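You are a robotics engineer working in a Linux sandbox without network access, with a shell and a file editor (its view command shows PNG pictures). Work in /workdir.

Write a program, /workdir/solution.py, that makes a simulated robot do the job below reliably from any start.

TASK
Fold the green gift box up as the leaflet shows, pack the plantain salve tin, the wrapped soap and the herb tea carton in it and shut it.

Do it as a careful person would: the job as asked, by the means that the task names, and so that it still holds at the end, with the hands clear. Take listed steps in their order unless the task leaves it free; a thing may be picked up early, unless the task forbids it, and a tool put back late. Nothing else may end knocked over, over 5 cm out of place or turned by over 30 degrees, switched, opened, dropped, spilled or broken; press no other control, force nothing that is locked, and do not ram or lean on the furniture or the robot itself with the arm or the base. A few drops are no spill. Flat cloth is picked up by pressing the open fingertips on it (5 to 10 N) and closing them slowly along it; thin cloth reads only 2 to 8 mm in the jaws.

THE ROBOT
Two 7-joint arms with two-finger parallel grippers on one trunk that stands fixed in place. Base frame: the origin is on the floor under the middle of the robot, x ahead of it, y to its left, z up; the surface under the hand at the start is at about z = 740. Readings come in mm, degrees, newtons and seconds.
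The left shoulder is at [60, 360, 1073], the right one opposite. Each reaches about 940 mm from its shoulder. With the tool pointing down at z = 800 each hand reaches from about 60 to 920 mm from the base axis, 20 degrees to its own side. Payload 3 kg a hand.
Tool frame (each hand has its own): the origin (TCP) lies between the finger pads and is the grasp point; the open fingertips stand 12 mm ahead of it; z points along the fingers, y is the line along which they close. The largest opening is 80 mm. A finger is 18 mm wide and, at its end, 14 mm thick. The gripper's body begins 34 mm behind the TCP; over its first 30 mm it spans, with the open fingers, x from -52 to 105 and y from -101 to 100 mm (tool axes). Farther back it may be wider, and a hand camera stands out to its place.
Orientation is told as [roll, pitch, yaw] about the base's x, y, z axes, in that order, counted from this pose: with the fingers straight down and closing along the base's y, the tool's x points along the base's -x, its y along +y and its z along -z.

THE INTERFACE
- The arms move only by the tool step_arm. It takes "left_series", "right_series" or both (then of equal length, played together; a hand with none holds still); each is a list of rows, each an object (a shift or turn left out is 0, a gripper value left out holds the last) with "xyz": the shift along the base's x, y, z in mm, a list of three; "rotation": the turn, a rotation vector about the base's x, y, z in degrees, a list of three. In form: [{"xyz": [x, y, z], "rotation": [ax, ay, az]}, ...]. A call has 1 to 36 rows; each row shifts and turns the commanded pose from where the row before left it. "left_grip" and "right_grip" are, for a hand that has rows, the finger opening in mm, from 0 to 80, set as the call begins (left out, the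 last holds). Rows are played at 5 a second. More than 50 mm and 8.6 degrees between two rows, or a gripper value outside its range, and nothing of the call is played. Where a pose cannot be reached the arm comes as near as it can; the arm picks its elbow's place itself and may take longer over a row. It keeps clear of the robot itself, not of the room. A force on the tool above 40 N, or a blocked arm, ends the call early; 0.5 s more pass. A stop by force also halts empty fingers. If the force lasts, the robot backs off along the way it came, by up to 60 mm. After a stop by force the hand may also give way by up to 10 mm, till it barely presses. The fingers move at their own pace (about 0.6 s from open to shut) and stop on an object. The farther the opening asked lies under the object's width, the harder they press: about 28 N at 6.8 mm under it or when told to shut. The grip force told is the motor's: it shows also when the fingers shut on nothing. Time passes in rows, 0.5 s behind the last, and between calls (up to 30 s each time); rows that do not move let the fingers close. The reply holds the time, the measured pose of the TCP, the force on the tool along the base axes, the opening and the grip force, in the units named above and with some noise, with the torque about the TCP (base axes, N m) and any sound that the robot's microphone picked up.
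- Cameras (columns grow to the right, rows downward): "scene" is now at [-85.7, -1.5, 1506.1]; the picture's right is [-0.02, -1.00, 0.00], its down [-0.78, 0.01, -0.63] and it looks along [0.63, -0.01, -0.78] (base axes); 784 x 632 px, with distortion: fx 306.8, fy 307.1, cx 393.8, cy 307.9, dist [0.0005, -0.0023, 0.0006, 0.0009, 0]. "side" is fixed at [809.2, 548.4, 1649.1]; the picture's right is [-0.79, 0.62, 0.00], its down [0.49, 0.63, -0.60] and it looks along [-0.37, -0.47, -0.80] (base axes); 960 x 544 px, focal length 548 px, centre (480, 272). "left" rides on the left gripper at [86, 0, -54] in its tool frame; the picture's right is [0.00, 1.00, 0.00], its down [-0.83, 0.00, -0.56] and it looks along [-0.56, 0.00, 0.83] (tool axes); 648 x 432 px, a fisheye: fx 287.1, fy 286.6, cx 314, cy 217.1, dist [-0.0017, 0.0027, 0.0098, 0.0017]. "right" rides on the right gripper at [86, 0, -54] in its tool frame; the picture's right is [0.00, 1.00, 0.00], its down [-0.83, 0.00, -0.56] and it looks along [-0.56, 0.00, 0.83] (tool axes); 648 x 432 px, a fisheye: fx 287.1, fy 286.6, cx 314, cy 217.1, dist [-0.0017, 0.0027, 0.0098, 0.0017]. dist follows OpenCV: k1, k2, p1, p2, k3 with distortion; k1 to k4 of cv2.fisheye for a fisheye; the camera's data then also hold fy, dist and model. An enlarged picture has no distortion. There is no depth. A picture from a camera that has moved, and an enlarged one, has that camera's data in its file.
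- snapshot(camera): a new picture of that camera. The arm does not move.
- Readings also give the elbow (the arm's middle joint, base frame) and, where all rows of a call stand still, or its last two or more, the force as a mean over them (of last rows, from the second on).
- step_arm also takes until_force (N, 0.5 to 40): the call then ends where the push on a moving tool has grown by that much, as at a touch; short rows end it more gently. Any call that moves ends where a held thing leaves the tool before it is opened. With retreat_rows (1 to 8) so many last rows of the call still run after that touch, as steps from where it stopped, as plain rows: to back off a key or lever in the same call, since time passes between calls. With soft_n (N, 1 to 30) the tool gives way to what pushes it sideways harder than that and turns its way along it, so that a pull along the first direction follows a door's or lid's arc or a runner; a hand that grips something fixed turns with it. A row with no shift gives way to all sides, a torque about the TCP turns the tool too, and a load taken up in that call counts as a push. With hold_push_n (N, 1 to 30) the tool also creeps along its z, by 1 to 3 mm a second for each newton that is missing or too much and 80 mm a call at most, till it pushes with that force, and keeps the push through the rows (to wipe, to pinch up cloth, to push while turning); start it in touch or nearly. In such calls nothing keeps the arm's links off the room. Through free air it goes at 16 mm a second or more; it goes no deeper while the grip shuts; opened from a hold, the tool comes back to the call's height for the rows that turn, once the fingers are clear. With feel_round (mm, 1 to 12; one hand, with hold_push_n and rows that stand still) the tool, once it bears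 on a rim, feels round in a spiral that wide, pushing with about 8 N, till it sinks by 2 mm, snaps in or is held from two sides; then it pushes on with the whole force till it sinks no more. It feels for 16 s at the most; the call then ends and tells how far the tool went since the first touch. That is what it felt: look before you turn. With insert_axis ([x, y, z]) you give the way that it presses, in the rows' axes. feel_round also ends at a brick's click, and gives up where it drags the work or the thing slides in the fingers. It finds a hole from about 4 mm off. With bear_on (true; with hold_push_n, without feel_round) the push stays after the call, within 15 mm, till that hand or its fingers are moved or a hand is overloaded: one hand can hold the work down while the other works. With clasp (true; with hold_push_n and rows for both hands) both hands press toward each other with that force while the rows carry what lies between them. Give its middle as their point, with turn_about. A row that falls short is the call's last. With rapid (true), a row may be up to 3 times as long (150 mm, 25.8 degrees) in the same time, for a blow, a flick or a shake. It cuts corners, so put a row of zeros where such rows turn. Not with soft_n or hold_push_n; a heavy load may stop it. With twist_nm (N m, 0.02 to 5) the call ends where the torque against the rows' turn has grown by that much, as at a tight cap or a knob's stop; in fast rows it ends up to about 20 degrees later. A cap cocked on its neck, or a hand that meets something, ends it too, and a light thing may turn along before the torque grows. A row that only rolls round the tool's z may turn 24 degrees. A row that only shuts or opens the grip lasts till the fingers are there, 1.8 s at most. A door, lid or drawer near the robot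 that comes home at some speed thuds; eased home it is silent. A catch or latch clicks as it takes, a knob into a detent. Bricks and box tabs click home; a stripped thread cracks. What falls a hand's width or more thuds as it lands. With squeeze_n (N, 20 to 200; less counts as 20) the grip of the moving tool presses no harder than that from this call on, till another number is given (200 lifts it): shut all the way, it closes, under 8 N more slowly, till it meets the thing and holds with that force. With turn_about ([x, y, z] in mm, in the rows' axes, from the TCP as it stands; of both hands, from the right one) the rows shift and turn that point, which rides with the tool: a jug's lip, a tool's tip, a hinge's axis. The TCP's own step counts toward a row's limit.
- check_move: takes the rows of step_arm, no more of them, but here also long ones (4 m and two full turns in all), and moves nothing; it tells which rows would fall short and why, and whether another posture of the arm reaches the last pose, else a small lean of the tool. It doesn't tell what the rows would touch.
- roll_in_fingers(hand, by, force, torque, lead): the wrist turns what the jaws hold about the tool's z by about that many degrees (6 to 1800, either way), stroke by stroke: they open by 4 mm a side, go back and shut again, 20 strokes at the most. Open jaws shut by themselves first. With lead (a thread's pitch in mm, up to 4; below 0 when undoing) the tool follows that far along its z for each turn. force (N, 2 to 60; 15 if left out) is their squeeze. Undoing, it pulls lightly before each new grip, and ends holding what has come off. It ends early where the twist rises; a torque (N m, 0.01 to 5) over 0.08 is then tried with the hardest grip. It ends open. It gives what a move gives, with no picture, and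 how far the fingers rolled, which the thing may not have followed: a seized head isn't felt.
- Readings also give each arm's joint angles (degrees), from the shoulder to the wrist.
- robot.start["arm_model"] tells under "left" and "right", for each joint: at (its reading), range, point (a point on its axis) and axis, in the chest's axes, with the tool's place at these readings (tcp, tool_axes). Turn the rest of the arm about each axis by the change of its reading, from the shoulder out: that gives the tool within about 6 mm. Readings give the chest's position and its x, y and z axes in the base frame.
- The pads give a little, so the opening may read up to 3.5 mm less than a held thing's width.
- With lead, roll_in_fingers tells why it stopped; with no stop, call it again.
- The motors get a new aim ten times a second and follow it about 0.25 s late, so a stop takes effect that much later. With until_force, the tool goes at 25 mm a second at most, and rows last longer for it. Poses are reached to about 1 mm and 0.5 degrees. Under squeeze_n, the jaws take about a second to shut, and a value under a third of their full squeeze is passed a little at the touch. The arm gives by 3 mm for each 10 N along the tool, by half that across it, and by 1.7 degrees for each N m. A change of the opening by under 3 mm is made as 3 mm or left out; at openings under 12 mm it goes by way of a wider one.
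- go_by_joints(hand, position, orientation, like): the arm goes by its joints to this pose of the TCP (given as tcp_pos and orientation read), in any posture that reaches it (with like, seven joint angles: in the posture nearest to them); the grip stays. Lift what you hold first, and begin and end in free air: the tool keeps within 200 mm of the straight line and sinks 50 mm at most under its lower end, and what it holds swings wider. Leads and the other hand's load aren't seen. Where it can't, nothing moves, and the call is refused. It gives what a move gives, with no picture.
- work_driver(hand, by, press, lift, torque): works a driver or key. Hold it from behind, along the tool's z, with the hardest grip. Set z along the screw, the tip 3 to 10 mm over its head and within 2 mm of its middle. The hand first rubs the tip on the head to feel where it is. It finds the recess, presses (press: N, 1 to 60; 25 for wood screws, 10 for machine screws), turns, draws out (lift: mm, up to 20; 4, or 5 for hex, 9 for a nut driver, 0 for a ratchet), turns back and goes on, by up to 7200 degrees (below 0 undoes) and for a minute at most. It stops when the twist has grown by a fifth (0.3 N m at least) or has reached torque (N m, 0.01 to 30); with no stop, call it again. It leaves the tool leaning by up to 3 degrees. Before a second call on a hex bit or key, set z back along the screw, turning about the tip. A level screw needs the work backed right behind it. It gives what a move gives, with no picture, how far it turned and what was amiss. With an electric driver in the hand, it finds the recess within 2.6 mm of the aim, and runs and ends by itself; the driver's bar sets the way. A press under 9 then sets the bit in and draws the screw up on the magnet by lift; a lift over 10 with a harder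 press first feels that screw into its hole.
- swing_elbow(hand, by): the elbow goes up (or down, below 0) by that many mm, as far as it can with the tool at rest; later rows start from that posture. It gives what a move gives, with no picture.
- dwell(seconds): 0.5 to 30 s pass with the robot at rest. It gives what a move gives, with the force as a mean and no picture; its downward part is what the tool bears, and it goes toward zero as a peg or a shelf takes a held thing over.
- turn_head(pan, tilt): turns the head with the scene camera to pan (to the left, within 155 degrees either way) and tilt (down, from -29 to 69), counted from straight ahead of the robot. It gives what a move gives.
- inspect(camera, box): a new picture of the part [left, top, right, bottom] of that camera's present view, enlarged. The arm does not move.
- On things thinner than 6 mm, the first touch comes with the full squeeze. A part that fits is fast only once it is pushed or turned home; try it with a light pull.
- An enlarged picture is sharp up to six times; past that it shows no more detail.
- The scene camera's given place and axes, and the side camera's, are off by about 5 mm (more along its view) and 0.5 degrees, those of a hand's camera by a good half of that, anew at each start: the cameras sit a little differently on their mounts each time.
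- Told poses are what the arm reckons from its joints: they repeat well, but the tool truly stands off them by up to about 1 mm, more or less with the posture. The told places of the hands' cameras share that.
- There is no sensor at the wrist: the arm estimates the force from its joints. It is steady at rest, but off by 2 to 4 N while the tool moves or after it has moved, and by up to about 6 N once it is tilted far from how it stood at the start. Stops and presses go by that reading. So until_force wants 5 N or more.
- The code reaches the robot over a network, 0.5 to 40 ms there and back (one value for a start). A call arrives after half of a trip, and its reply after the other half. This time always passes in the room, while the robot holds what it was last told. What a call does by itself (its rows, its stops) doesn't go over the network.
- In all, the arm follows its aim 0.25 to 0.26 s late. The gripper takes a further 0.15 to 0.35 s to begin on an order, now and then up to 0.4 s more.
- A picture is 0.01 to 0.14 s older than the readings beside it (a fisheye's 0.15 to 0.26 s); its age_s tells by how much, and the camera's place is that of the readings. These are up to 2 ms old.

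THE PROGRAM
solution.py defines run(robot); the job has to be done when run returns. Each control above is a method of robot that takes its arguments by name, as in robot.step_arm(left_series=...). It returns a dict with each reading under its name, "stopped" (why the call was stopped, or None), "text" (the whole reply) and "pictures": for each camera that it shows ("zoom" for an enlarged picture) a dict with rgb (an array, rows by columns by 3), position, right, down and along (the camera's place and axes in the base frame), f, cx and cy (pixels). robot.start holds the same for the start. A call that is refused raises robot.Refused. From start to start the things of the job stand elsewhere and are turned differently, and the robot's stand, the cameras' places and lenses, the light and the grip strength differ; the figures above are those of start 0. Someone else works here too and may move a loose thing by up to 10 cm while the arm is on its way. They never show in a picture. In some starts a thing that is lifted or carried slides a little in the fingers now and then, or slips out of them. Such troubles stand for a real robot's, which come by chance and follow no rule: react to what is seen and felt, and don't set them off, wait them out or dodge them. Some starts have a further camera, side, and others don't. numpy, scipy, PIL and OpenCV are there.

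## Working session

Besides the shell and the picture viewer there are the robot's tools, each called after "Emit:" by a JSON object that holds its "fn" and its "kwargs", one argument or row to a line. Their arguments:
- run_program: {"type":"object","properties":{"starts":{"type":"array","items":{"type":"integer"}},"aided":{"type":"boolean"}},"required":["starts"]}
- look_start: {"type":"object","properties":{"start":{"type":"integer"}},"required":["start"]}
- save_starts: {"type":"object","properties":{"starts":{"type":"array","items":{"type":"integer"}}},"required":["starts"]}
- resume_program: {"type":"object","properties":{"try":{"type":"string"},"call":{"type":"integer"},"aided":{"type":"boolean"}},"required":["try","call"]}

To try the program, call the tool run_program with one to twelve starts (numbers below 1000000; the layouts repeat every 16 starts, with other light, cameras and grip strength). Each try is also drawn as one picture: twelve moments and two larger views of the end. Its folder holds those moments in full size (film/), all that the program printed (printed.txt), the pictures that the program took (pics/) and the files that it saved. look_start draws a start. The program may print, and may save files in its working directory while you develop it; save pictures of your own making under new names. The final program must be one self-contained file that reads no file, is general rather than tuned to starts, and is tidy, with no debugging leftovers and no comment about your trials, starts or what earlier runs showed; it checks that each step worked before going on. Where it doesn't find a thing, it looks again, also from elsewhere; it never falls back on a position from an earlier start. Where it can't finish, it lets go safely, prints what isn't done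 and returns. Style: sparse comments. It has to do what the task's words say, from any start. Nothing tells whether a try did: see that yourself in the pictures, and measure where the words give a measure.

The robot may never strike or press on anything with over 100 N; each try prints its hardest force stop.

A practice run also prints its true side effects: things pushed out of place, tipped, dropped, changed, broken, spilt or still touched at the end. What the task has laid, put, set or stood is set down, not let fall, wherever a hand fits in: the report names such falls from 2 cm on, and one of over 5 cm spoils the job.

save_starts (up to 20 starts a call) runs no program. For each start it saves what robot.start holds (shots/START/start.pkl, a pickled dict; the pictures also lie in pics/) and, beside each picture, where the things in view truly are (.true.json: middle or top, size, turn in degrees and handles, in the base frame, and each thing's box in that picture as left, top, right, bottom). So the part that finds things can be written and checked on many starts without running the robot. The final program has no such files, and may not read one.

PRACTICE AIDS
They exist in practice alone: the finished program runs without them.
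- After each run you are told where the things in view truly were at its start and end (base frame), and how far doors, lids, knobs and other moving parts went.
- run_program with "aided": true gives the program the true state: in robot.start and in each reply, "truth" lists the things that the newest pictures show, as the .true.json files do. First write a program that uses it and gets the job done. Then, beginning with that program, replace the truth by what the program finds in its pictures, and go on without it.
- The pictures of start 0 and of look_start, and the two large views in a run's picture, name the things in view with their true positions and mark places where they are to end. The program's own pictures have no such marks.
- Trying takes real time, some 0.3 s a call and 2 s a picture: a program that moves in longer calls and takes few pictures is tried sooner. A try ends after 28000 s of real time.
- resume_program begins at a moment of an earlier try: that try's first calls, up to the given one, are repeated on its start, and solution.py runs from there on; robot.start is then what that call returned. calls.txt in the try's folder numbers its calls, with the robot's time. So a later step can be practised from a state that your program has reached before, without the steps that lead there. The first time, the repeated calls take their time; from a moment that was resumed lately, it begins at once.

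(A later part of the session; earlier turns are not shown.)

```bash
cd /workdir && cat src/d_bench.py src/e_fold.py
```

```text
UPRIGHT = (0, -15, 0, 142, 0, 52, 0)
LEANING_IN = (25, 20, 35, 140, -115, 65, -15)
JUT = 72  # from the table's edge to the middle of the box's floor while it is folded


def touching(point, normal, axes, opening=0.0):
    """Where the fingertips have to be so that they touch a face at this point when they push along the normal."""
    corners = np.array([(x, y * (opening / 2 + 14.5), z) for x, z in ((-9, -3), (-6, 0), (6, 0), (9, -3))
                        for y in (-1, 1)]) @ axes.T
    return point - normal * (corners @ normal).max()


def sweep(a, b, step=5):
    return np.linspace(a, b, int(abs(b - a) / step) + 2)


class Bench:
    """What is known of the table and the box, and the moves and looks that every step needs."""

    def __init__(self, robot):
        self.robot, self.arms = robot, Arms(robot)
        self.errors = dict.fromkeys(('scene', 'left', 'right'), np.zeros(6))
        self.head = self.box = self.edge = self.right_end = self.middle = None
        self.loose = []  # creases that have been bent and that nothing holds yet

    def at(self, point, axes):
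        return self.box.world(point), self.box.axes @ axes

    def here(self, s):
        return self.box.local(self.arms.aim[s][0])

    def offset(self, s, *shift):
        return self.arms.shifted(s, self.box.axes @ vec(*shift))

    def press(self, s, x, y, axes, opening, force=22, via=None):
        rest = touching(vec(x, y, CARD), vec(0, 0, -1), axes, opening)
        self.arms.go({s: [self.at(p, axes) for p in (*(via or [rest + (0, 0, 80)]), rest + (0, 0, 11))]}, grip={s: opening})
        self.arms.go({s: [self.at(rest - (0, 0, 1), axes)]}, 3)
        self.arms.bear(s, force)

    def stand_by(self, s, axes, other=None):
        """Brings a hand to its side of the box, and the other one too if its axes are given."""
        poses = {s: axes} if other is None else {s: axes, -s: other}
        self.arms.go({t: [self.at((250 * t, -40, 150), poses[t])] for t in poses})

    def rest(self, *sides):
        """Takes the hands out of the head camera's way."""
        homes = {s: (vec(480, -400 * s, 980), DOWN) for s in sides or HAND}
        self.arms.move({s: [self.arms.shifted(s, 0, 0, max(0, 880 - self.arms.aim[s][0][2])), home] for s, home in homes.items()}, 45)
        for s, home in homes.items():
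            self.arms.swing(s, home, UPRIGHT)

    def let_go(self):
        """Sets down what is held and draws both hands back, the one that holds the box down last."""
        for s in sorted(HAND, key=lambda s: (self.arms.grips(s), self.arms.force(s)[2])):
            point, axes = self.arms.aim[s]
            if self.arms.grips(s):
                self.arms.move({s: [(vec(point[:2], TABLE_Z + 9), axes)]}, 5, until_force=6)
            if axes[2, 2] < -cos(40):
                self.arms.move({s: [self.arms.aim[s]] * 5}, grip={s: min(80, self.arms.opening(s) + 25)})
            self.arms.move({s: [self.arms.shifted(s, -back * axes[:, 2]) for back in (4, 8, 12, 16, 80)]}, 20)
        self.rest()

    def zoom(self, camera, box):
        return View(self.robot.inspect(camera=camera, box=[int(v) for v in box])['pictures']['zoom'], self.errors[camera])

    def turn_head(self, pan):
        self.robot.turn_head(pan=pan, tilt=50)
        self.head = View(self.robot.snapshot(camera='scene')['pictures']['scene'], self.errors['scene'])

    def from_head(self, frame, xs, ys, zs=(0,)):
        pixels = self.head.project(frame.world([(x, y, z) for x in xs for y in ys for z in zs]))
        pixels = np.clip(pixels, 0, self.head.green.shape[::-1])
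        return self.zoom('scene', (*pixels.min(axis=0), *pixels.max(axis=0)))

    def from_hand(self, s):
        return self.zoom(HAND[s], (110, 10, 520, 310))

    def search(self, box):
        for pan in (0, 30, -30):
            self.turn_head(pan)
            ahead = Box(600 * cos(pan), 600 * sin(pan), pan - 90, box.folds)
            view = self.from_head(ahead, (-480, 480), (-330, 400))
            box = fit_silhouette(view, search_box(view, ahead), [])
            if green_mask(view, 3)[silhouette(box, view, 3) > 0].mean() > 0.6:
                return box
        raise Trouble('the green box is not to be seen')

    def look(self, *guesses):
        """Measures where the box stands and how far the loose creases are folded; guesses are folds that it may have."""
        for _ in range(2):
            flat = all(self.box.but(folds).folds['back'] < 20 for folds in (*guesses, {}))
            upright = self.box.folds['back'] > 65
            view = self.from_head(self.box, (-240, 240), (-130, 110 if upright else 290), (0, 60 if flat else 215))
            box = fit_box(view, [self.box.but(folds) for folds in (*guesses, {})], self.loose)
            self.seen(view, box, self.loose, guesses)
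            if Edges(box, view, 2.5).share > 0.6:
                self.box = box
                return
            self.box = self.search(self.box.but(guesses[0] if guesses else {})).but(self.box.folds)
        raise Trouble('the box is in a shape that cannot be made out')

    def survey(self):
        """Finds the blank and the table's edges, and on the blank how the cameras sit."""
        self.rest()
        self.box = self.search(Box(0, 0, 0))
        shots = [('scene', self.from_head(self.box, (-240, 240), (-130, 290)))]
        x, y, _ = self.box.world(MIDDLE)
        above = Box(min(x, 620), np.clip(y, -100, 100), -90)
        for depth, spin in ((-50, 0), (0, 90)):
            self.arms.go({s: [(above.world((135 * s, depth, 210)), above.axes @ stance(spin * s))] * 3 for s in HAND},
                         grip=dict.fromkeys(HAND, 80))
            shots += [(HAND[s], self.from_hand(s)) for s in HAND]
        self.box, self.errors = fit_cameras(shots, self.box)
        self.edge = find_front_edge([view for _, view in shots[-2:]])
        self.right_end = find_right_end(self.from_head(self.edge, (150, 750), (0, 350)), self.edge)
        self.middle = np.clip(self.right_end - 385, -80, 0)
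        self.note(f'edge {self.edge.x:.1f} {self.edge.yaw} end {self.right_end} {self.errors}')


class Folding(Bench):
    """The strokes that fold the box."""

    def slide_blank(self):
        """Two pairs of fingertips turn the blank, or draw it on until its front wall juts out over the table's edge."""
        turn = wrap(self.edge.yaw - self.box.yaw)
        half = np.clip(0.65 * turn, -35, 35)  # the fingertips slip
        start, goal = self.edge.local(self.box.world(MIDDLE)), vec(self.middle, JUT, 0) + MIDDLE

        def through(*stops):
            return {s: [(self.edge.world(centre + rot('z', a) @ (105 * s, 0, z)), self.edge.axes @ rot('z', a) @ camera_out(s, -4))
                        for centre, a, z in stops] for s in HAND}
        self.arms.go(through((start, -half, 70), (start, -half, 12)), grip=dict.fromkeys(HAND, 0))
        self.arms.go(through((start, -half, 0)), 4)
        self.arms.go(through((goal, -half, 0), *((goal, a, 0) for a in sweep(-half, half))), 10)
        self.note('slid', 1)
        self.arms.go(through((goal, half, 10), (goal, half, 60)))

    def fold_front(self):
        axes, first = stance(180, 0, 52), max(-25, self.box.folds['front'] - 30)

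        def under(a):
            return self.at(self.box.but({'front': a}).on('front', 28, -99.4) + axes @ (-7.5, 0, 1.5), axes)
        ready, height = self.at((28, -115, 170), axes), under(first)[0][2] - TABLE_Z
        self.arms.swing(1, ready, LEANING_IN)
        self.arms.go({-1: [self.at((-180, 40, 160), stance(-180, 0, -25))], 1: [self.at((28, -124, 30), axes)]}, grip={-1: 80, 1: 0})
        self.press(-1, 15, 3, stance(-180, 0, -25), 80, 26)
        self.arms.go({1: [self.at((28, -124, height + 8), axes), under(first)]}, 20)
        self.arms.go({1: [under(a) for a in sweep(first, 142)]}, 6)
        self.arms.wait(8)
        self.note('front held', 1, (0, -50, 20))
        self.arms.go({1: [under(a) for a in sweep(142, 70, 10)]}, 10)
        self.arms.go({1: [self.offset(1, 0, -30, 10)]})
        self.arms.lift_off(-1, 100)
        self.arms.go({-1: [self.offset(-1, -200, 0, 60)]})
        self.rest(-1)
        self.arms.go({1: [ready]})
        self.arms.swing(1, (vec(480, -400, 980), DOWN), UPRIGHT)
        self.note('front', 1, (0, -50, 20))

    def way_in(self, s):
        """Low and along the front, clear of the lid."""
        return self.at((125 * s, -118, 74), camera_out(s, -10))

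    def grip_front(self, s, x=50, lean=0):
        axes = camera_out(s, lean)
        spot = self.box.on('front', s * x, -52.4 - 32, CARD / 2)
        over = vec(spot[0], spot[1] - 29, 66)
        self.arms.go({s: [self.way_in(s), *(self.at(over + p, axes) for p in ((0, -35, 4), 0, (0, 0, -25)))]}, 30, grip={s: 80})
        self.arms.go({s: [self.at(spot + (0, -10, 0), axes), self.at(spot, axes)]})
        self.arms.set_grip(s, 0, 6)
        if not 1.5 < self.arms.opening(s) < 5:
            raise Trouble('the front wall is not in the fingers')

    def straighten(self):
        """Draws the box by its front wall back to the middle of the workplace if it has strayed."""
        x, y, _ = self.edge.local(self.box.world((0, 0, 0)))
        depth = max(82, 445 - self.edge.x)
        if abs(x - self.middle) < 20 and -20 < y - depth < 13 and abs(wrap(self.box.yaw - self.edge.yaw)) < 6:
            return
        s = 1 if self.box.folds['outer', -1] > 20 else -1
        self.stand_by(s, camera_out(s))
        self.grip_front(s, 10)
        held = self.here(s)
        self.box = Box(*self.edge.world((self.middle, depth, 0))[:2], self.edge.yaw, self.box.folds)
        self.arms.go({s: [self.at(held, camera_out(s))]}, 5, carrying=True)
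        self.free_front(s)
        self.rest()
        self.look()

    def hold_front(self, s, x, lean=0):
        self.grip_front(s, x, lean)
        held = self.here(s)
        self.arms.go({s: [self.at((held[0], -52.4, held[2] - 5), camera_out(s, lean))]}, 3)

    def free_front(self, s):
        self.arms.set_grip(s, 80)
        up = 66 - self.here(s)[2]
        self.arms.go({s: [self.offset(s, 0, -29, 8), self.offset(s, 0, -29, up), self.offset(s, 0, -64, up + 4), self.way_in(s)]})
        self.stand_by(s, camera_out(s))

    def get_under_lid(self, axes):
        """The left hand lifts the blank by its front wall and lays the lid on the right fingers."""
        self.arms.go({1: [self.at((200, 150, 90), axes)]}, grip={1: 0})
        self.grip_front(-1, 30)
        held, hinge = self.here(-1), vec(0, -52.4, 0)

        def tipped(a, z):
            return self.at(hinge + rot('x', a) @ (held - hinge) + (0, 4, z), rot('x', a) @ camera_out(-1))
        self.arms.go({-1: [tipped(18, 6), tipped(36, 10), tipped(36, 120)]}, 20, carrying=True)
        self.arms.go({1: [self.at((160, 150, 62), axes), self.at((91, 145, 62), axes)]}, 25, carrying=True)
        self.arms.go({-1: [tipped(36, 30), tipped(18, 10), tipped(0, 1)]}, 20, carrying=True)
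        self.arms.set_grip(-1, 50)
        self.arms.go({-1: [self.offset(-1, 0, 0, 70)]})

    def fold_back(self):
        axes, first = rot('z', 14) @ from_side(1, 84), max(33, self.box.folds['back'] - 15)

        def behind(a, out=0):
            state = self.box.but({'back': a, 'lid': 6})
            return self.at(touching(state.on('lid', 90 + out, 162), state.normal('lid'), axes), axes)

        def on_wall(a):
            state, upright = self.box.but({'back': a}), stance(-180, 0, -10)
            return self.at(touching(state.on('back', -30, 94), state.normal('back'), upright) - (0, 4, 0), upright)
        self.stand_by(-1, camera_out(-1))
        if self.box.folds['back'] < 40:
            self.get_under_lid(axes)
            self.press(-1, -30, -3, stance(front=4), 80)
            self.arms.go({1: [behind(a) for a in sweep(42, 82)]}, 12)
            self.arms.wait(4)
            self.arms.go({1: [behind(a) for a in sweep(82, first, 10)]}, 25)
            self.arms.lift_off(-1, 90)
        else:
            self.arms.go({1: [behind(first, 120), behind(first)]}, grip={1: 0})
        self.press(-1, -188, 0, camera_out(-1, 8), 68, 26)
        self.arms.go({1: [behind(a) for a in sweep(first, 150)]}, 12)
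        self.arms.wait(4)
        self.arms.lift_off(-1, 100)
        self.arms.go({-1: [self.at((-40, 45, 115), stance(-180, 0, -10)), on_wall(128)]}, grip={-1: 50})
        self.arms.go({-1: [on_wall(a) for a in sweep(128, 158)]}, 4)
        self.arms.wait(8)
        self.note('back held', -1, (30, -20, 30), 110)
        self.arms.go({-1: [on_wall(a) for a in sweep(158, 128, 10)] + [self.at((-60, 60, 120), stance(-180, 0, -10)),
                                                                       self.at((-270, 60, 150), stance(-160))]})
        self.arms.go({1: [behind(a) for a in sweep(150, 72, 10)] + [behind(72, 80)]}, 20)

    def fold_ears(self, s):
        axes, low = from_side(s, 47), 11

        def round_crease(t, a, aside, r=38):
            lean = np.interp(a, (30, 65), (62, 47)) if t > 0 else 47
            return self.at((s * (94.5 + r * cos(a) + 1.5 * sin(a)), t * (55.5 - r * sin(a) + aside), low + lean - 47), from_side(s, lean))
        a0, a1 = (min(40, self.box.folds[ear, s] - 16) for ear in ('back ear', 'front ear'))
        holder, way_in = stance(front=4), [(-150 * s, -50, 105), (-34 * s, -38, 72), (-34 * s, -32, 26)]
        self.stand_by(s, axes, holder)
        self.press(-s, -34 * s, -4, holder, 50, 20, way_in)
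        self.arms.go({s: [self.at((200 * s, 60, 70), from_side(s, 62))]}, grip={s: 40})
        self.arms.go({s: [round_crease(1, a0, -20, 64), round_crease(1, a0, -20, 42)]}, 20)
        self.arms.go({s: [round_crease(1, a, -20, np.interp(a, (-40, 0), (42, 38))) for a in sweep(a0, 78, 10)]}, 7)
        self.note('back ear', s, (80 * s, 0, 50), 100)
        self.arms.go({s: [self.at((160 * s, 0, low + 3), axes)]}, 20)
        self.arms.go({s: [self.at((160 * s, -60, low + 3), axes), round_crease(-1, a1, 14.5, 64), round_crease(-1, a1, 14.5)]}, 20, grip={s: 0})
        self.arms.go({s: [round_crease(-1, a, 14.5) for a in sweep(a1, 76, 10)]}, 7)
        self.arms.go({s: [self.at((155 * s, -30, low + 3), axes)]}, 20)
        self.arms.go({s: [self.at((150 * s, 0, low + 3), axes)] * 3}, grip={s: 52})
        self.arms.go({s: [self.at((95 * s, 0, low + 3), axes), self.at((76 * s, 0, low), axes)]}, 6)
        self.arms.wait(8)
        self.note('ears in', s, (80 * s, 0, 30), 80)
        self.arms.go({s: [self.at((160 * s, 0, low + 3), axes), self.at((190 * s, 0, 90), axes)]}, 25)
        self.arms.lift_off(-s, 12)
        self.arms.go({-s: [self.at(p, holder) for p in way_in[::-1]]})
        self.stand_by(-s, holder)

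    def raise_side(self, s):
        axes, inner = rot('z', -12 * s) @ from_side(s, 72), ('inner', s)

        def under(a):
            state = self.box.but({('outer', s): a, ('top', s): 6, inner: 4})
            return touching(state.on(inner, 190 * s, -36), state.normal(inner), axes)
        height = under(25)[2]
        self.stand_by(-s, camera_out(-s))
        self.arms.go({s: [self.at((260 * s, -36, 110), axes), self.at((250 * s, -36, height), axes)]}, grip={s: 0})
        self.grip_front(-s, 45)
        held, hinge = self.here(-s), vec(0, -52.4, 0)

        def tipped(a, z):
            return self.at(hinge + rot('x', a) @ vec(held[0], 0, held[2]) + (0, -1, z), rot('x', a) @ camera_out(-s))
        self.arms.go({-s: [tipped(12, 2), tipped(12, height + 45)]}, 20, carrying=True)
        self.arms.go({s: [self.at((194 * s, -36, height), axes)]}, 20, carrying=True)
        self.arms.go({-s: [tipped(12, height + 10)]}, 15, carrying=True)
        self.arms.go({-s: [tipped(12, -2)], s: [self.at(under(25), axes)]}, 10, carrying=True)
        self.note('down', s, (90 * s, 0, 50), 100)
        self.arms.go({s: [self.at(under(a), axes) for a in sweep(25, 91)]}, 10)
        self.arms.go({-s: [tipped(0, -1)]})
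        self.arms.wait(6)
        self.note('up', s, (90 * s, 0, 50), 100)
        self.arms.go({s: [self.at(under(a), axes) for a in sweep(91, 32, 10)]}, 20)
        self.arms.go({s: [self.offset(s, 70 * s, 0, 0)]})
        self.free_front(-s)

    def roll_side(self, s):
        gap, line, inner = 50, -9, ('inner', s)

        def pushing(up, over):
            top = min(90, over * 0.75)
            state = self.box.but({('outer', s): up, ('top', s): top, inner: over - top})
            x, _, z = state.on(inner, 190 * s, 0) if over else state.on(inner, 211 * s, 0) - (0, 0, np.interp(up, (45, 88), (11, 14)))
            return self.at((x + s * (gap / 2 + np.interp(over, (70, 100), (14.5, 0))), line, z), stance())
        rest = self.box.folds['outer', s]
        first, heard = pushing(rest - 10, 0), self.arms.clicks
        self.stand_by(-s, camera_out(-s), stance())
        self.arms.go({s: [(first[0] + (0, 0, 70), first[1]), first]}, grip={s: gap})
        self.hold_front(-s, 60, 12)
        self.note('holding', -s, (70 * s, 0, 50), 100)
        self.arms.go({s: [pushing(a, 0) for a in sweep(rest - 10, 88)]}, 8)
        self.note(f'up', s, (70 * s, 0, 50), 100)
        self.arms.go({s: [pushing(91, a) for a in sweep(6, 125, 6)]}, 6)
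        self.note('over', s, (70 * s, 0, 50), 90)
        for width, z in ((38, 34), (32, 24), (26, 17), (21, 17)):
            self.arms.move({s: [self.at(((96.5 - width / 2) * s, line, z), stance())]}, 4)
            self.arms.move({s: [self.arms.aim[s]] * 3}, grip={s: width})
            self.note(f'width {width}', s, (70 * s, 0, 30), 80)
        self.arms.set_grip(-s, 30)
        for y, width in ((line, 10), (line, 8), (-20, 10), (0, 10)):  # a loose pinch guides the tabs, the palm presses them home
            self.arms.go({s: [self.at((89.5 * s, y, 18), stance())]}, 4)
            self.arms.set_grip(s, width, 7, squeeze_n=20)
            self.arms.bear(s, 30)
            self.rod('pressed', s, 'scene')
            self.arms.set_grip(s, 18, squeeze_n=200)
            self.arms.go({s: [self.at((89.5 * s, y, 18), stance())]}, 3)
            if self.arms.clicks >= heard + 2:
                break
        self.arms.set_grip(s, 80)
        self.arms.go({s: [self.at(p, stance()) for p in ((92 * s, -25, 72), (250 * s, -40, 150))]})
        self.free_front(-s)

    def hold_side(self, s, y=-10, gap=56):
        """Holds the box down by the top of a side wall, with the hand out of the lid's way."""
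        self.arms.go({s: [self.at((x * s, y, 76), from_side(s, 80)) for x in (170, 115)]}, grip={s: gap})
        self.arms.go({s: [self.at((87.5 * s, y, z), from_side(s, 80)) for z in (74, 67)]}, 4)
        self.arms.bear(s, 22)

    def free_side(self, s):
        self.arms.lift_off(s, 8)
        self.arms.go({s: [self.offset(s, 100 * s, 0, 10)]})

    def pushing(self, folds, name, axes, contacts):
        """contacts: corners of a fingertip, each with the spot that it meets as it rolls over the panel."""
        state = self.box.but(folds)
        normal = state.normal(name)
        corner, spot = max(contacts, key=lambda contact: contact[0] @ normal)
        return self.at(state.on(name, *spot) - corner, axes)

    def fold_wing(self, s, most=152):
        axes, wing = from_side(s, 80), ('wing', s)
        contacts = [(vec(-s, -39.5, 0), (124 * s, 163.5)), (vec(-s, -25, 0), (109.5 * s, 163.5))]

        def folded(a):
            return self.pushing({wing: a, 'lid': self.box.folds['lid'] + np.interp(a, (70, 150), (1, -8))}, wing, axes, contacts)
        first = folded(min(self.box.folds[wing], 90) - 25)
        self.stand_by(s, axes, from_side(-s, 80))
        self.hold_side(-s)
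        self.arms.go({s: [(first[0] + self.box.axes @ (70 * s, 0, 0), first[1]), first]}, grip={s: 50})
        self.arms.go({s: [folded(a) for a in sweep(min(self.box.folds[wing], 90) - 25, 90, 8)]}, 8)
        self.note('wing 90', s, (60 * s, 30, 110), 100)
        self.arms.go({s: [folded(a) for a in sweep(90, most, 8)]}, 8)
        self.arms.wait(8)
        self.note('wing held', s, (60 * s, 30, 110), 100)
        self.arms.go({s: [folded(a) for a in sweep(most, 70, 15)]}, 15)
        self.arms.go({s: [self.offset(s, 80 * s, 0, 0)]})
        self.free_side(-s)

    def start_tuck(self):
        axes = from_side(1, 80)

        def folded(a):
            return self.pushing({'tuck': a, 'lid': np.interp(a, (0, 40), (0, 8))}, 'tuck', axes, [(vec(0, -39.5, -7), (52, 251))])
        self.stand_by(1, axes, camera_out(-1))
        self.hold_front(-1, 50, 27)  # its body backs the lid
        first = folded(-35)
        self.arms.go({1: [(first[0] + self.box.axes @ (100, 0, 0), first[1]), first]}, grip={1: 50})
        self.arms.go({1: [folded(a) for a in sweep(-35, 90, 8)]}, 8)
        self.arms.wait(7)
        self.note('tuck 90', 1, (0, 30, 140), 120)
        self.arms.go({1: [folded(a) for a in sweep(90, 25, 12)]}, 15)
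        self.arms.go({1: [self.offset(1, 120, 0, 10)]})
        self.free_front(-1)

    def shut_lid(self):
        """One finger on the tuck flap and one on the lid carry both down until the flap is behind the front wall."""
        gap, lid, tuck = 40, self.box.folds['lid'], 45

        def on_tuck(a):
            contacts = [(vec(0, -gap / 2 - 14.5, 0), (0, 256)), (vec(0, -gap / 2, 0), (0, 241.5))]
            return self.pushing({'lid': lid + np.interp(a, (tuck, tuck + 15), (0, 7)), 'tuck': a}, 'tuck', camera_out(1), contacts)

        def astride(a):
            lean = np.interp(a, (15, 60), (0, 20))
            state, half = self.box.but({'lid': a, 'tuck': 112}), rot('x', lean) @ (0, gap / 2, 0)
            normals = [state.normal(name) for name in ('lid', 'tuck')]
            depths = [n @ (state.on(name, 0, 211) - t * half) for n, name, t in zip(normals, ('lid', 'tuck'), (1, -1))]
            return self.at(np.linalg.solve(normals + [vec(1, 0, 0)], depths + [0]), rot('x', lean) @ camera_out(1))

        def on_lid(a, lean, y):
            return self.pushing({'lid': a}, 'lid', rot('x', lean) @ camera_out(1), [(rot('x', lean) @ (0, gap / 2, 0), (0, y))])
        first = on_tuck(tuck)
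        self.stand_by(1, camera_out(1), from_side(-1, 80))
        self.hold_side(-1, 0, 78)
        self.arms.go({1: [self.at((200, -20, 240), camera_out(1)), (first[0] + (0, 0, 40), first[1])]}, grip={1: gap})
        self.arms.go({1: [(first[0] + (0, 0, 8), first[1])]})
        self.arms.go({1: [on_tuck(a) for a in sweep(tuck, 98)]}, 6)
        self.arms.go({1: [astride(a) for a in sweep(lid + 10, 68)]}, 4)
        self.note('lid 68', 1, (0, 0, 90), 130)
        self.arms.go({1: [on_lid(72, 6, 173), on_lid(77, 0, 176), on_lid(88, 0, 180), on_lid(94, 0, 180)]}, 4)
        self.note('pressed', 1, (0, 0, 60), 130)
        self.arms.wait(8)
        self.arms.go({1: [self.offset(1, 0, 0, 70)]}, 15)
        self.free_side(-1)
```

```bash
cd /workdir && cat src/f_pack.py src/g_job.py src/y_dev.py; cat dev.sh full.py
```

```text
CARRYING = stance(front=10)  # leaning, so that the wrist clears the upright lid
ENDS = {'soap': -1, 'carton': 1, 'tin': 0}


class Packing(Bench):
    """Finds, moves and packs the goods."""

    def overviews(self):
        yield self.from_head(self.edge, (-560, min(self.right_end, 600)), (-20, 500))
        for s in HAND:
            for depth in (60, 220):
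                self.arms.go({s: [(self.edge.world((self.middle + 330 * s, depth, 240)), self.edge.axes @ stance())] * 3}, grip={s: 80})
                view = self.from_hand(s)
                self.rest(s)
                yield view

    def locate(self, name):
        for view in self.overviews():
            score, spot, yaw = find_good(view, name, self.box, self.edge, np.arange(-650, self.right_end, 3.0), np.arange(0, 520, 3.0))
            self.found(view, name, score, spot, yaw)
            if score > 0.45:
                return spot, yaw
        raise Trouble(f'the {name} is not to be seen')

    def close_up(self, s, name, spot):
        near = np.arange(-130, 130, 2.0)
        view = self.from_hand(s)
        score, spot, yaw = find_good(view, name, self.box, Box(*spot[:2], self.edge.yaw), near, near)
        self.found(view, name, score, spot, yaw)
        if score < 0.45:
            raise Trouble(f'the {name} is not where it was')
        return spot, yaw

    def pick(self, name):
        """Lifts a thing with the hand on its side, and tells which that is."""
        spot, yaw = self.locate(name)
        s, width = 1 if self.edge.local(spot)[0] > self.middle else -1, GOODS[name][1]

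        def over(z):
            turn = self.edge.axes @ rot('z', 0 if name == 'tin' else wrap(yaw - self.edge.yaw - 20 * s, 180) + 20 * s)
            return spot + turn @ (0, 0 if name == 'tin' else -4, z), turn @ CARRYING
        self.arms.go({s: [over(200)]}, grip={s: min(80, width + 28)}, squeeze_n=200)
        for _ in range(3):
            self.arms.go({s: [over(70)] * 3})
            before, (spot, yaw) = spot, self.close_up(s, name, spot)
            if np.linalg.norm(spot - before) < 15:
                break
        self.arms.go({s: [over(60), over(28)]})
        self.arms.go({s: [over(9)]}, 5, until_force=10)
        self.arms.set_grip(s, 0, 7, squeeze_n=20)
        self.check_held(s, name)
        self.arms.go({s: [over(33)]}, 12, carrying=True)
        return s

    def check_held(self, s, name):
        self.note('held ' + name, s)
        if abs(self.arms.opening(s) - GOODS[name][1]) > 7:
            raise Trouble(f'the {name} is not in the fingers')

    def aside(self, spot, margin):
        """Whether a thing at this spot of the table is clear of the blank's way and of the folding hands."""
        x, y = spot[0] - self.middle, spot[1]
        way = np.linspace(self.edge.local(self.box.world(MIDDLE)), vec(self.middle, JUT, 0) + MIDDLE, 10)
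        return (np.linalg.norm((way - spot)[:, :2], axis=1).min() > 275 + margin and abs(x) > 310 + margin
                and 115 + margin < y < (185 if x > 0 else 350) - margin)

    def in_the_way(self):
        spots = {name: self.edge.local(self.locate(name)[0]) for name in GOODS}
        return [name for name in GOODS if not self.aside(spots[name], 0)], spots

    def set_aside(self, name, spots):
        side = np.sign(spots[name][0] - self.middle)
        free = [p for p in grid(self.middle + side * np.arange(325, 560, 10), np.arange(130, 340, 10), 0).reshape(-1, 3)
                if p[0] < self.right_end - 40 and self.aside(p, 12)
                and all(np.linalg.norm(p - spots[other]) > 110 for other in GOODS if other != name)]
        if not free:
            raise Trouble(f'there is no room to set the {name} aside')
        goal, axes = self.edge.world(min(free, key=lambda p: np.linalg.norm(p - spots[name]))), self.edge.axes @ CARRYING
        s = self.pick(name)
        self.arms.go({s: [(goal + (0, 0, 33), axes), (goal + (0, 0, 16), axes)]}, 25, carrying=True)
        self.arms.move({s: [(goal + (0, 0, 9.5), axes)]}, 4, until_force=8)
        self.arms.set_grip(s, GOODS[name][1] + 20, squeeze_n=200)
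        self.rest(s)

    def pack(self, name):
        """The two blocks go to the ends of the box and are pushed out to make room for the tin between them."""
        side = ENDS[name]
        x, width, axes = 37 * side, GOODS[name][1], rot('y', -15 * side) @ CARRYING  # tipped, the palm clears the side wall
        s = self.pick(name)
        way = [(250 * s, max(-5, self.here(s)[1]), 33), (250 * s, -5, 33), (190 * s, -5, 36), (135 * s, -5, 82)]
        self.arms.go({s: [self.at(p, CARRYING) for p in way] + [self.at(p, axes) for p in ((x, -5, 82), (x, -3, 35))]}, 30, carrying=True)
        self.arms.move({s: [self.at((x, -3, 19 if side else 24), axes)]}, 5, until_force=10)
        self.arms.set_grip(s, width + 7, squeeze_n=200)
        if side:
            self.arms.go({s: [self.at((x, -3, 33), axes)]}, 10)
            self.arms.go({s: [self.at((33 * side, -3, 33), axes)] * 3}, grip={s: 54})
            self.arms.go({s: [self.at((33 * side, -3, 22), axes)]}, 6)
            self.arms.set_grip(s, 32)
            self.arms.go({s: [self.at((47 * side, -3, 22), axes), self.at((41 * side, -3, 23), axes)]}, 4)
        self.arms.go({s: [self.at((x, -3, 50), axes), self.at((x, -5, 90), CARRYING), self.at((250 * s, -30, 120), CARRYING)]})

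    def in_box(self, name):
        """Where in the box a thing lies and how far its corners reach along X and Y from there, if it is in it."""
        view = self.from_head(self.box, (-170, 170), (-70, 70), (0, 60))
        score, spot, yaw = find_good(view, name, self.box, self.box, np.arange(-110, 110, 2.0), np.arange(-80, 80, 2.0))
        self.found(view, name, score, spot, yaw, True)
        length, width, _ = GOODS[name]
        turn = rot('z', 0 if name == 'tin' else yaw - self.box.yaw)
        return (self.box.local(spot), abs(turn) @ (width / 2, length / 2, 0)) if score > 0.35 else None

    def packed(self, name):
        """Whether a thing lies in the box, clear of the lid's flaps and of the others' places."""
        found = self.in_box(name)
        if not found:
            return False
        (x, y, _), (across, along, _) = found
        return abs(x) + across < 80 and y - along > -45 and (name == 'tin' or x * ENDS[name] - across > 26)

    def nudge(self, s, spot, goal, axes):
        """Draws a thing along under the shut fingertips."""
        self.arms.go({s: [self.at(p, axes) for p in ((250 * s, -30, 120), spot + (0, 0, 85), spot + (0, 0, 50))]}, grip={s: 0})
        self.arms.move({s: [self.at(spot + (0, 0, 13), axes)]}, 2, until_force=5)
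        height = self.box.local(self.arms.pose(s)[0])[2] - 1.5
        self.arms.go({s: [self.at(p + (0, 0, height), axes) for p in (spot, goal)]}, 4)
        self.arms.go({s: [self.at(p, axes) for p in (goal + (0, 0, 85), (250 * s, -30, 120))]})

    def stow(self, name):
        """Takes the next step toward a thing's place, from wherever it has got to."""
        found = self.in_box(name)
        if found:
            spot = found[0]
            return self.nudge(ENDS[name] or 1, spot, spot + np.clip((53 * ENDS[name], 0, 0) - spot, -25, 25), stance(front=7))
        spot = self.box.local(self.locate(name)[0])
        s = 1 if spot[0] > 0 else -1
        if abs(spot[0]) < 225:
            return self.nudge(s, spot, vec(320 * s, max(spot[1], 10), 0), from_side(s, 30))
        return self.pack(name)


class Job(Folding, Packing):
    """Takes the steps in the leaflet's order, checks each and repeats it if need be."""

    def attempt(self, step, *args):
        try:
            step(*args)
        except (Trouble, self.robot.Refused) as trouble:
            print(f'{step.__name__}: {trouble}')
            self.let_go()
            return False
        self.rest()
        return True

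    def crease(self, wanted, slack, stroke, *args):
        """Repeats a stroke until its creases stay at the wanted angles, less the slack."""
        self.loose += [name for name in wanted if name not in self.loose and name[0] not in ('top', 'inner')]
        for _ in range(4):
            if self.box.folds['back'] > 75:
                self.attempt(self.straighten) or self.look()
            self.attempt(stroke, *args)
            self.look(wanted, {name: (a + self.box.folds[name]) / 2 for name, a in wanted.items()})
            if all(self.box.folds[name] > a - slack for name, a in wanted.items()):
                return
        raise Trouble(f'{stroke.__name__} does not leave the card folded')

    def blank_in_place(self):
        x, y, _ = self.edge.local(self.box.world((0, 0, 0)))
        return abs(x - self.middle) < 15 and abs(y - JUT) < 4 and abs(wrap(self.box.yaw - self.edge.yaw)) < 2.5

    def lay_out(self):
        for _ in range(16):
            self.look()
            names, spots = self.in_the_way()
            if names:
                self.attempt(self.set_aside, names[0], spots)
            elif self.blank_in_place():
                return
            else:
                self.attempt(self.slide_blank)
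        raise Trouble('the blank does not get to the edge of the table')

    def front_wall(self):
        if self.box.folds['front'] < 35:
            self.lay_out()
        self.fold_front()

    def fold(self):
        if not any(self.attempt(self.survey) for _ in range(3)):
            raise Trouble('the workplace cannot be made out')
        self.loose = [('front ear', s) for s in HAND]
        self.crease({'front': 86}, 6, self.front_wall)
        self.loose += ['lid', *(('back ear', s) for s in HAND)]
        self.crease({'back': 89}, 6, self.fold_back)
        for s in (1, -1):
            self.crease({('front ear', s): 81, ('back ear', s): 81}, 12, self.fold_ears, s)
        for s in (1, -1):
            self.side(s)
        self.settle('front', 'back')

    def side(self, s):
        outer, top, inner = ((name, s) for name in ('outer', 'top', 'inner'))
        self.crease({outer: 49}, 12, self.raise_side, s)
        self.crease({outer: 90, top: 90, inner: 90}, 6, self.roll_side, s)
        self.settle(outer, top, inner, ('front ear', s), ('back ear', s))

    def settle(self, *names):
        self.box = self.box.but(dict.fromkeys(names, 90))
        self.loose = [name for name in self.loose if name not in names]

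    def fill(self):
        for name in GOODS:
            for _ in range(5):
                self.attempt(self.stow, name)
                self.look()
                if self.packed(name):
                    break
            if not self.in_box(name):
                raise Trouble(f'the {name} does not get into the box')

    def shut(self):
        self.crease({('wing', 1): 90}, 6, self.fold_wing, 1)
        self.crease({'tuck': 50}, 14, self.start_tuck)
        self.crease({('wing', -1): 90}, 6, self.fold_wing, -1)
        self.crease({'lid': 90, 'tuck': 90}, 5, self.shut_lid)

import builtins
def print(*a):
    with open('log.txt','a') as f: builtins.print(*a,file=f)


np.set_printoptions(precision=1, suppress=True, linewidth=200)
NAMES = {'front wall': 'front', 'back wall': 'back', 'lid': 'lid', 'tuck flap': 'tuck'}
for _s, _h in HAND.items():
    NAMES.update({f'{_h} front ear': ('front ear', _s), f'{_h} back ear': ('back ear', _s), f'{_h} lid wing': ('wing', _s),
                  f'{_h} outer wall': ('outer', _s), f'{_h} wall top': ('top', _s), f'{_h} inner wall': ('inner', _s)})


def short(n):
    return n if isinstance(n, str) else {'front ear': 'fe', 'back ear': 'be'}.get(n[0], n[0]) + 'LR'[n[1] > 0]


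FULL={'soap':'wrapped soap','tin':'plantain salve tin','carton':'herb tea carton'}
import pickle
class Dev(Job):
    def __init__(self, robot):
        Job.__init__(self, robot)
        self.cams = {}; self.last = {}; self.cam = 'scene'; self.n = 0; self.peeking = False
        import traceback
        class Spy:
            def __getattr__(_, k): return getattr(robot, k)
            def step_arm(_, **k):
                r = robot.step_arm(**k)
                extra = [l[:90] for l in r['text'].split('\n') if l and not l.startswith(('left_', 'right_', 'left joints', 'right joints', 'time_s', 'chest', 'head', 'stops so'))]
                if extra: print(f"[{r['time_s']:.1f}] !", [f'{f.name}:{f.lineno}' for f in traceback.extract_stack() if f.name not in ('step_arm', 'move', 'go', 'traced', 'play')][-2:], *extra)
                return r
        self.arms.robot = Spy()

    def zoom(self, camera, box):
        r = self.robot.inspect(camera=camera, box=[int(v) for v in box])
        v = View(r['pictures']['zoom'], self.errors[camera]); v.truth = {x['name']: x for x in r.get('truth') or []}; v.n = self.n; v.camera = camera; self.n += 1
        return v

    def found(self, view, name, score, spot, yaw, say=False):
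        t = view.truth.get(FULL[name])
        if say or view.camera != 'scene' or score < .55 or t and np.linalg.norm(spot[:2] - t['centre'][:2]) > 5:
            print(f'  #{view.n} {view.camera} {name} {score:.2f} {spot[:2]}', *((spot[:2] - t['centre'][:2], round(wrap(yaw + 90 - t['yaw'], 180)) * (name != 'tin'), t['tilt']) if t else ()))

    def seen(self, view, box, loose, guesses):
        true = {NAMES[n[15:]]: x['now'] for n, x in view.truth.items() if 'now' in x}
        g = view.truth.get('green gift box'); t = self.arms.reply['time_s']
        print(f'[{t:.1f}] #{view.n} Box({box.x:.1f},{box.y:.1f},{box.yaw:.1f}) sh{Edges(box, view, 2.5).share:.2f}', vec(box.x - g['centre'][0], box.y - g['centre'][1], wrap(box.yaw - g['yaw'])) if g else '',
              *(f'{short(n)}={box.folds[n]:.0f}' + (f'/{true[n]:.0f}' if n in true else '') for n in PANELS if n in loose or abs(true.get(n, box.folds[n]) - box.folds[n]) > 4))
        if g:
            B = Box(*g['centre'][:2], g['yaw'])
            inside = [f"{n}{B.local(x['centre']).round().astype(int)}{wrap(x['yaw'] - 90 - B.yaw, 180) * (n != 'tin'):.0f}/{x['tilt']}" for n in FULL if (x := view.truth.get(FULL[n])) and np.linalg.norm(B.local(x['centre'])) < 150]
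            if inside and len(loose) < 2: print('   # in', *inside)
        pickle.dump(dict(prior=(self.box.x, self.box.y, self.box.yaw, self.box.folds), box=(box.x, box.y, box.yaw, box.folds), loose=loose, guesses=guesses, errors=self.errors, truth=view.truth, n=view.n,
                         edge=self.edge and (self.edge.x, self.edge.y, self.edge.yaw), right_end=self.right_end, middle=self.middle, t=t), open(f'look{view.n:03}.pkl', 'wb'))

    def trace(self):
        import traceback
        move = self.arms.move
        def traced(*a, **k):
            r = move(*a, **k)
            f = [f for f in traceback.extract_stack() if f.name not in ('traced', 'move', 'go', 'set_grip', 'bear', 'lift_off')][-1]
            self.peeking = True
            self.note(f'{f.name}:{f.lineno} ' + ' '.join(f'{HAND[s][0]}{self.box.local(self.arms.pose(s)[0]).round().astype(int)}F{(self.arms.force(s) @ self.box.axes).round().astype(int)}'.replace('  ', ' ').replace('  ', ' ') for s in HAND), None, (0, 0, 50), 240)
            self.peeking = False
            return r
        self.arms.move = traced

    def restore(self, d):
        self.errors = {k: vec(v) for k, v in d['errors'].items()}; self.box = Box(*d['box']); self.edge = Box(*d['edge']); self.right_end = d['right_end']; self.middle = d['middle']; self.loose = list(d['loose']); self.turn_head(0)

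    def peek(self, P, size, cam):
        if cam not in self.cams or cam in ('left', 'right'):
            self.cams[cam] = self.robot.snapshot(camera=cam)['pictures'][cam]
        p = self.cams[cam]
        d = vec(P) - p['position']; z = d @ p['along']
        u, v = p['cx'] + p['f'] * (d @ p['right']) / z, p['cy'] + p['f'] * (d @ p['down']) / z
        H, W = p['rgb'].shape[:2]; h = size * p['f'] / z * .75; w = h * W / H
        r = self.robot.inspect(camera=cam, box=[int(max(0, u - w)), int(max(0, v - h)), int(min(W, u + w)), int(min(H, v + h))])
        self.n += 1
        return r.get('truth') or []

    def note(self, what, s=None, at=None, size=130, cam=None):
        t = f"[{self.arms.reply['time_s']:.0f}] {what}:"
        if s:
            t += f" {HAND[s][0]} p{self.box.local(self.arms.pose(s)[0])} e{(self.arms.pose(s)[0] - self.arms.aim[s][0]) @ self.box.axes} F{self.arms.force(s) @ self.box.axes} g{self.arms.opening(s)}"
            if what == 'fail': t += f" q{vec(self.arms.reply[HAND[s] + '_joint angles']).round().astype(int)}"
        if at is not None and self.peeking:
            self.truth = self.peek(self.box.world(at), size, cam or self.cam)
            self.angles = {NAMES[x['name'][15:]]: x['now'] for x in self.truth if 'now' in x}
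            t += ' ' + ' '.join(f'{short(n)}={a:.0f}' for n, a in self.angles.items() if abs(a - self.last.get(n, 0)) > 1.2); self.last.update({n: a for n, a in self.angles.items() if abs(a - self.last.get(n, 0)) > 1.2})
            for x in self.truth:
                if x['name'] == 'green gift box':
                    t += f" box{self.box.local(x['centre'])} yaw{wrap(x['yaw'] - self.box.yaw):.1f} tilt{x['tilt']}"
                    B = Box(*x['centre'][:2], x['yaw'])
                    t += ''.join(f" {n}{B.local(g['centre']).round().astype(int)}{wrap(g['yaw'] - 90 - B.yaw, 180) * (n != 'tin'):.0f}/{g['tilt']}" for n in FULL for g in self.truth if g['name'] == FULL[n] and np.linalg.norm(B.local(g['centre'])) < 150)
        print(t)

    def rod(self, what, s, cam=None):
        self.note(what, s, (80 * s, 0, 30), 60, cam or HAND[s])
        if not self.peeking: return
        f = {n: self.angles.get((n, s), np.nan) for n in ('outer', 'top', 'inner')}
        print('      ', *f.values(), 'rod', self.box.but({(n, s): a for n, a in f.items()}).on(('inner', s), 212.8 * s, 0, 1.5)[::2].round(2), 'ff', self.arms.reply[HAND[s] + '_finger_force'])


def tray(*a):
    return Box(*a).but({n: 90 for n in PANELS if n not in ('floor', 'lid', 'tuck') and n[0] != 'wing'})


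def run(robot):
    j = Dev(robot)
    try:
        main(j, j.arms)
    except (Trouble, robot.Refused) as e:
        import traceback
        for p in (print, builtins.print): p(e, [f'{f.name}:{f.lineno}' for f in traceback.extract_tb(e.__traceback__)][2:])
        for s in HAND: j.note('fail', s)
#!/bin/bash
cd /workdir; cat src/[a-x]_*.py src/y_dev.py state.py ${1:-exp.py} > solution.py; python3 -m py_compile solution.py

def main(j,A):
    j.peeking=True
    j.fold(); j.fill(); j.shut()
```

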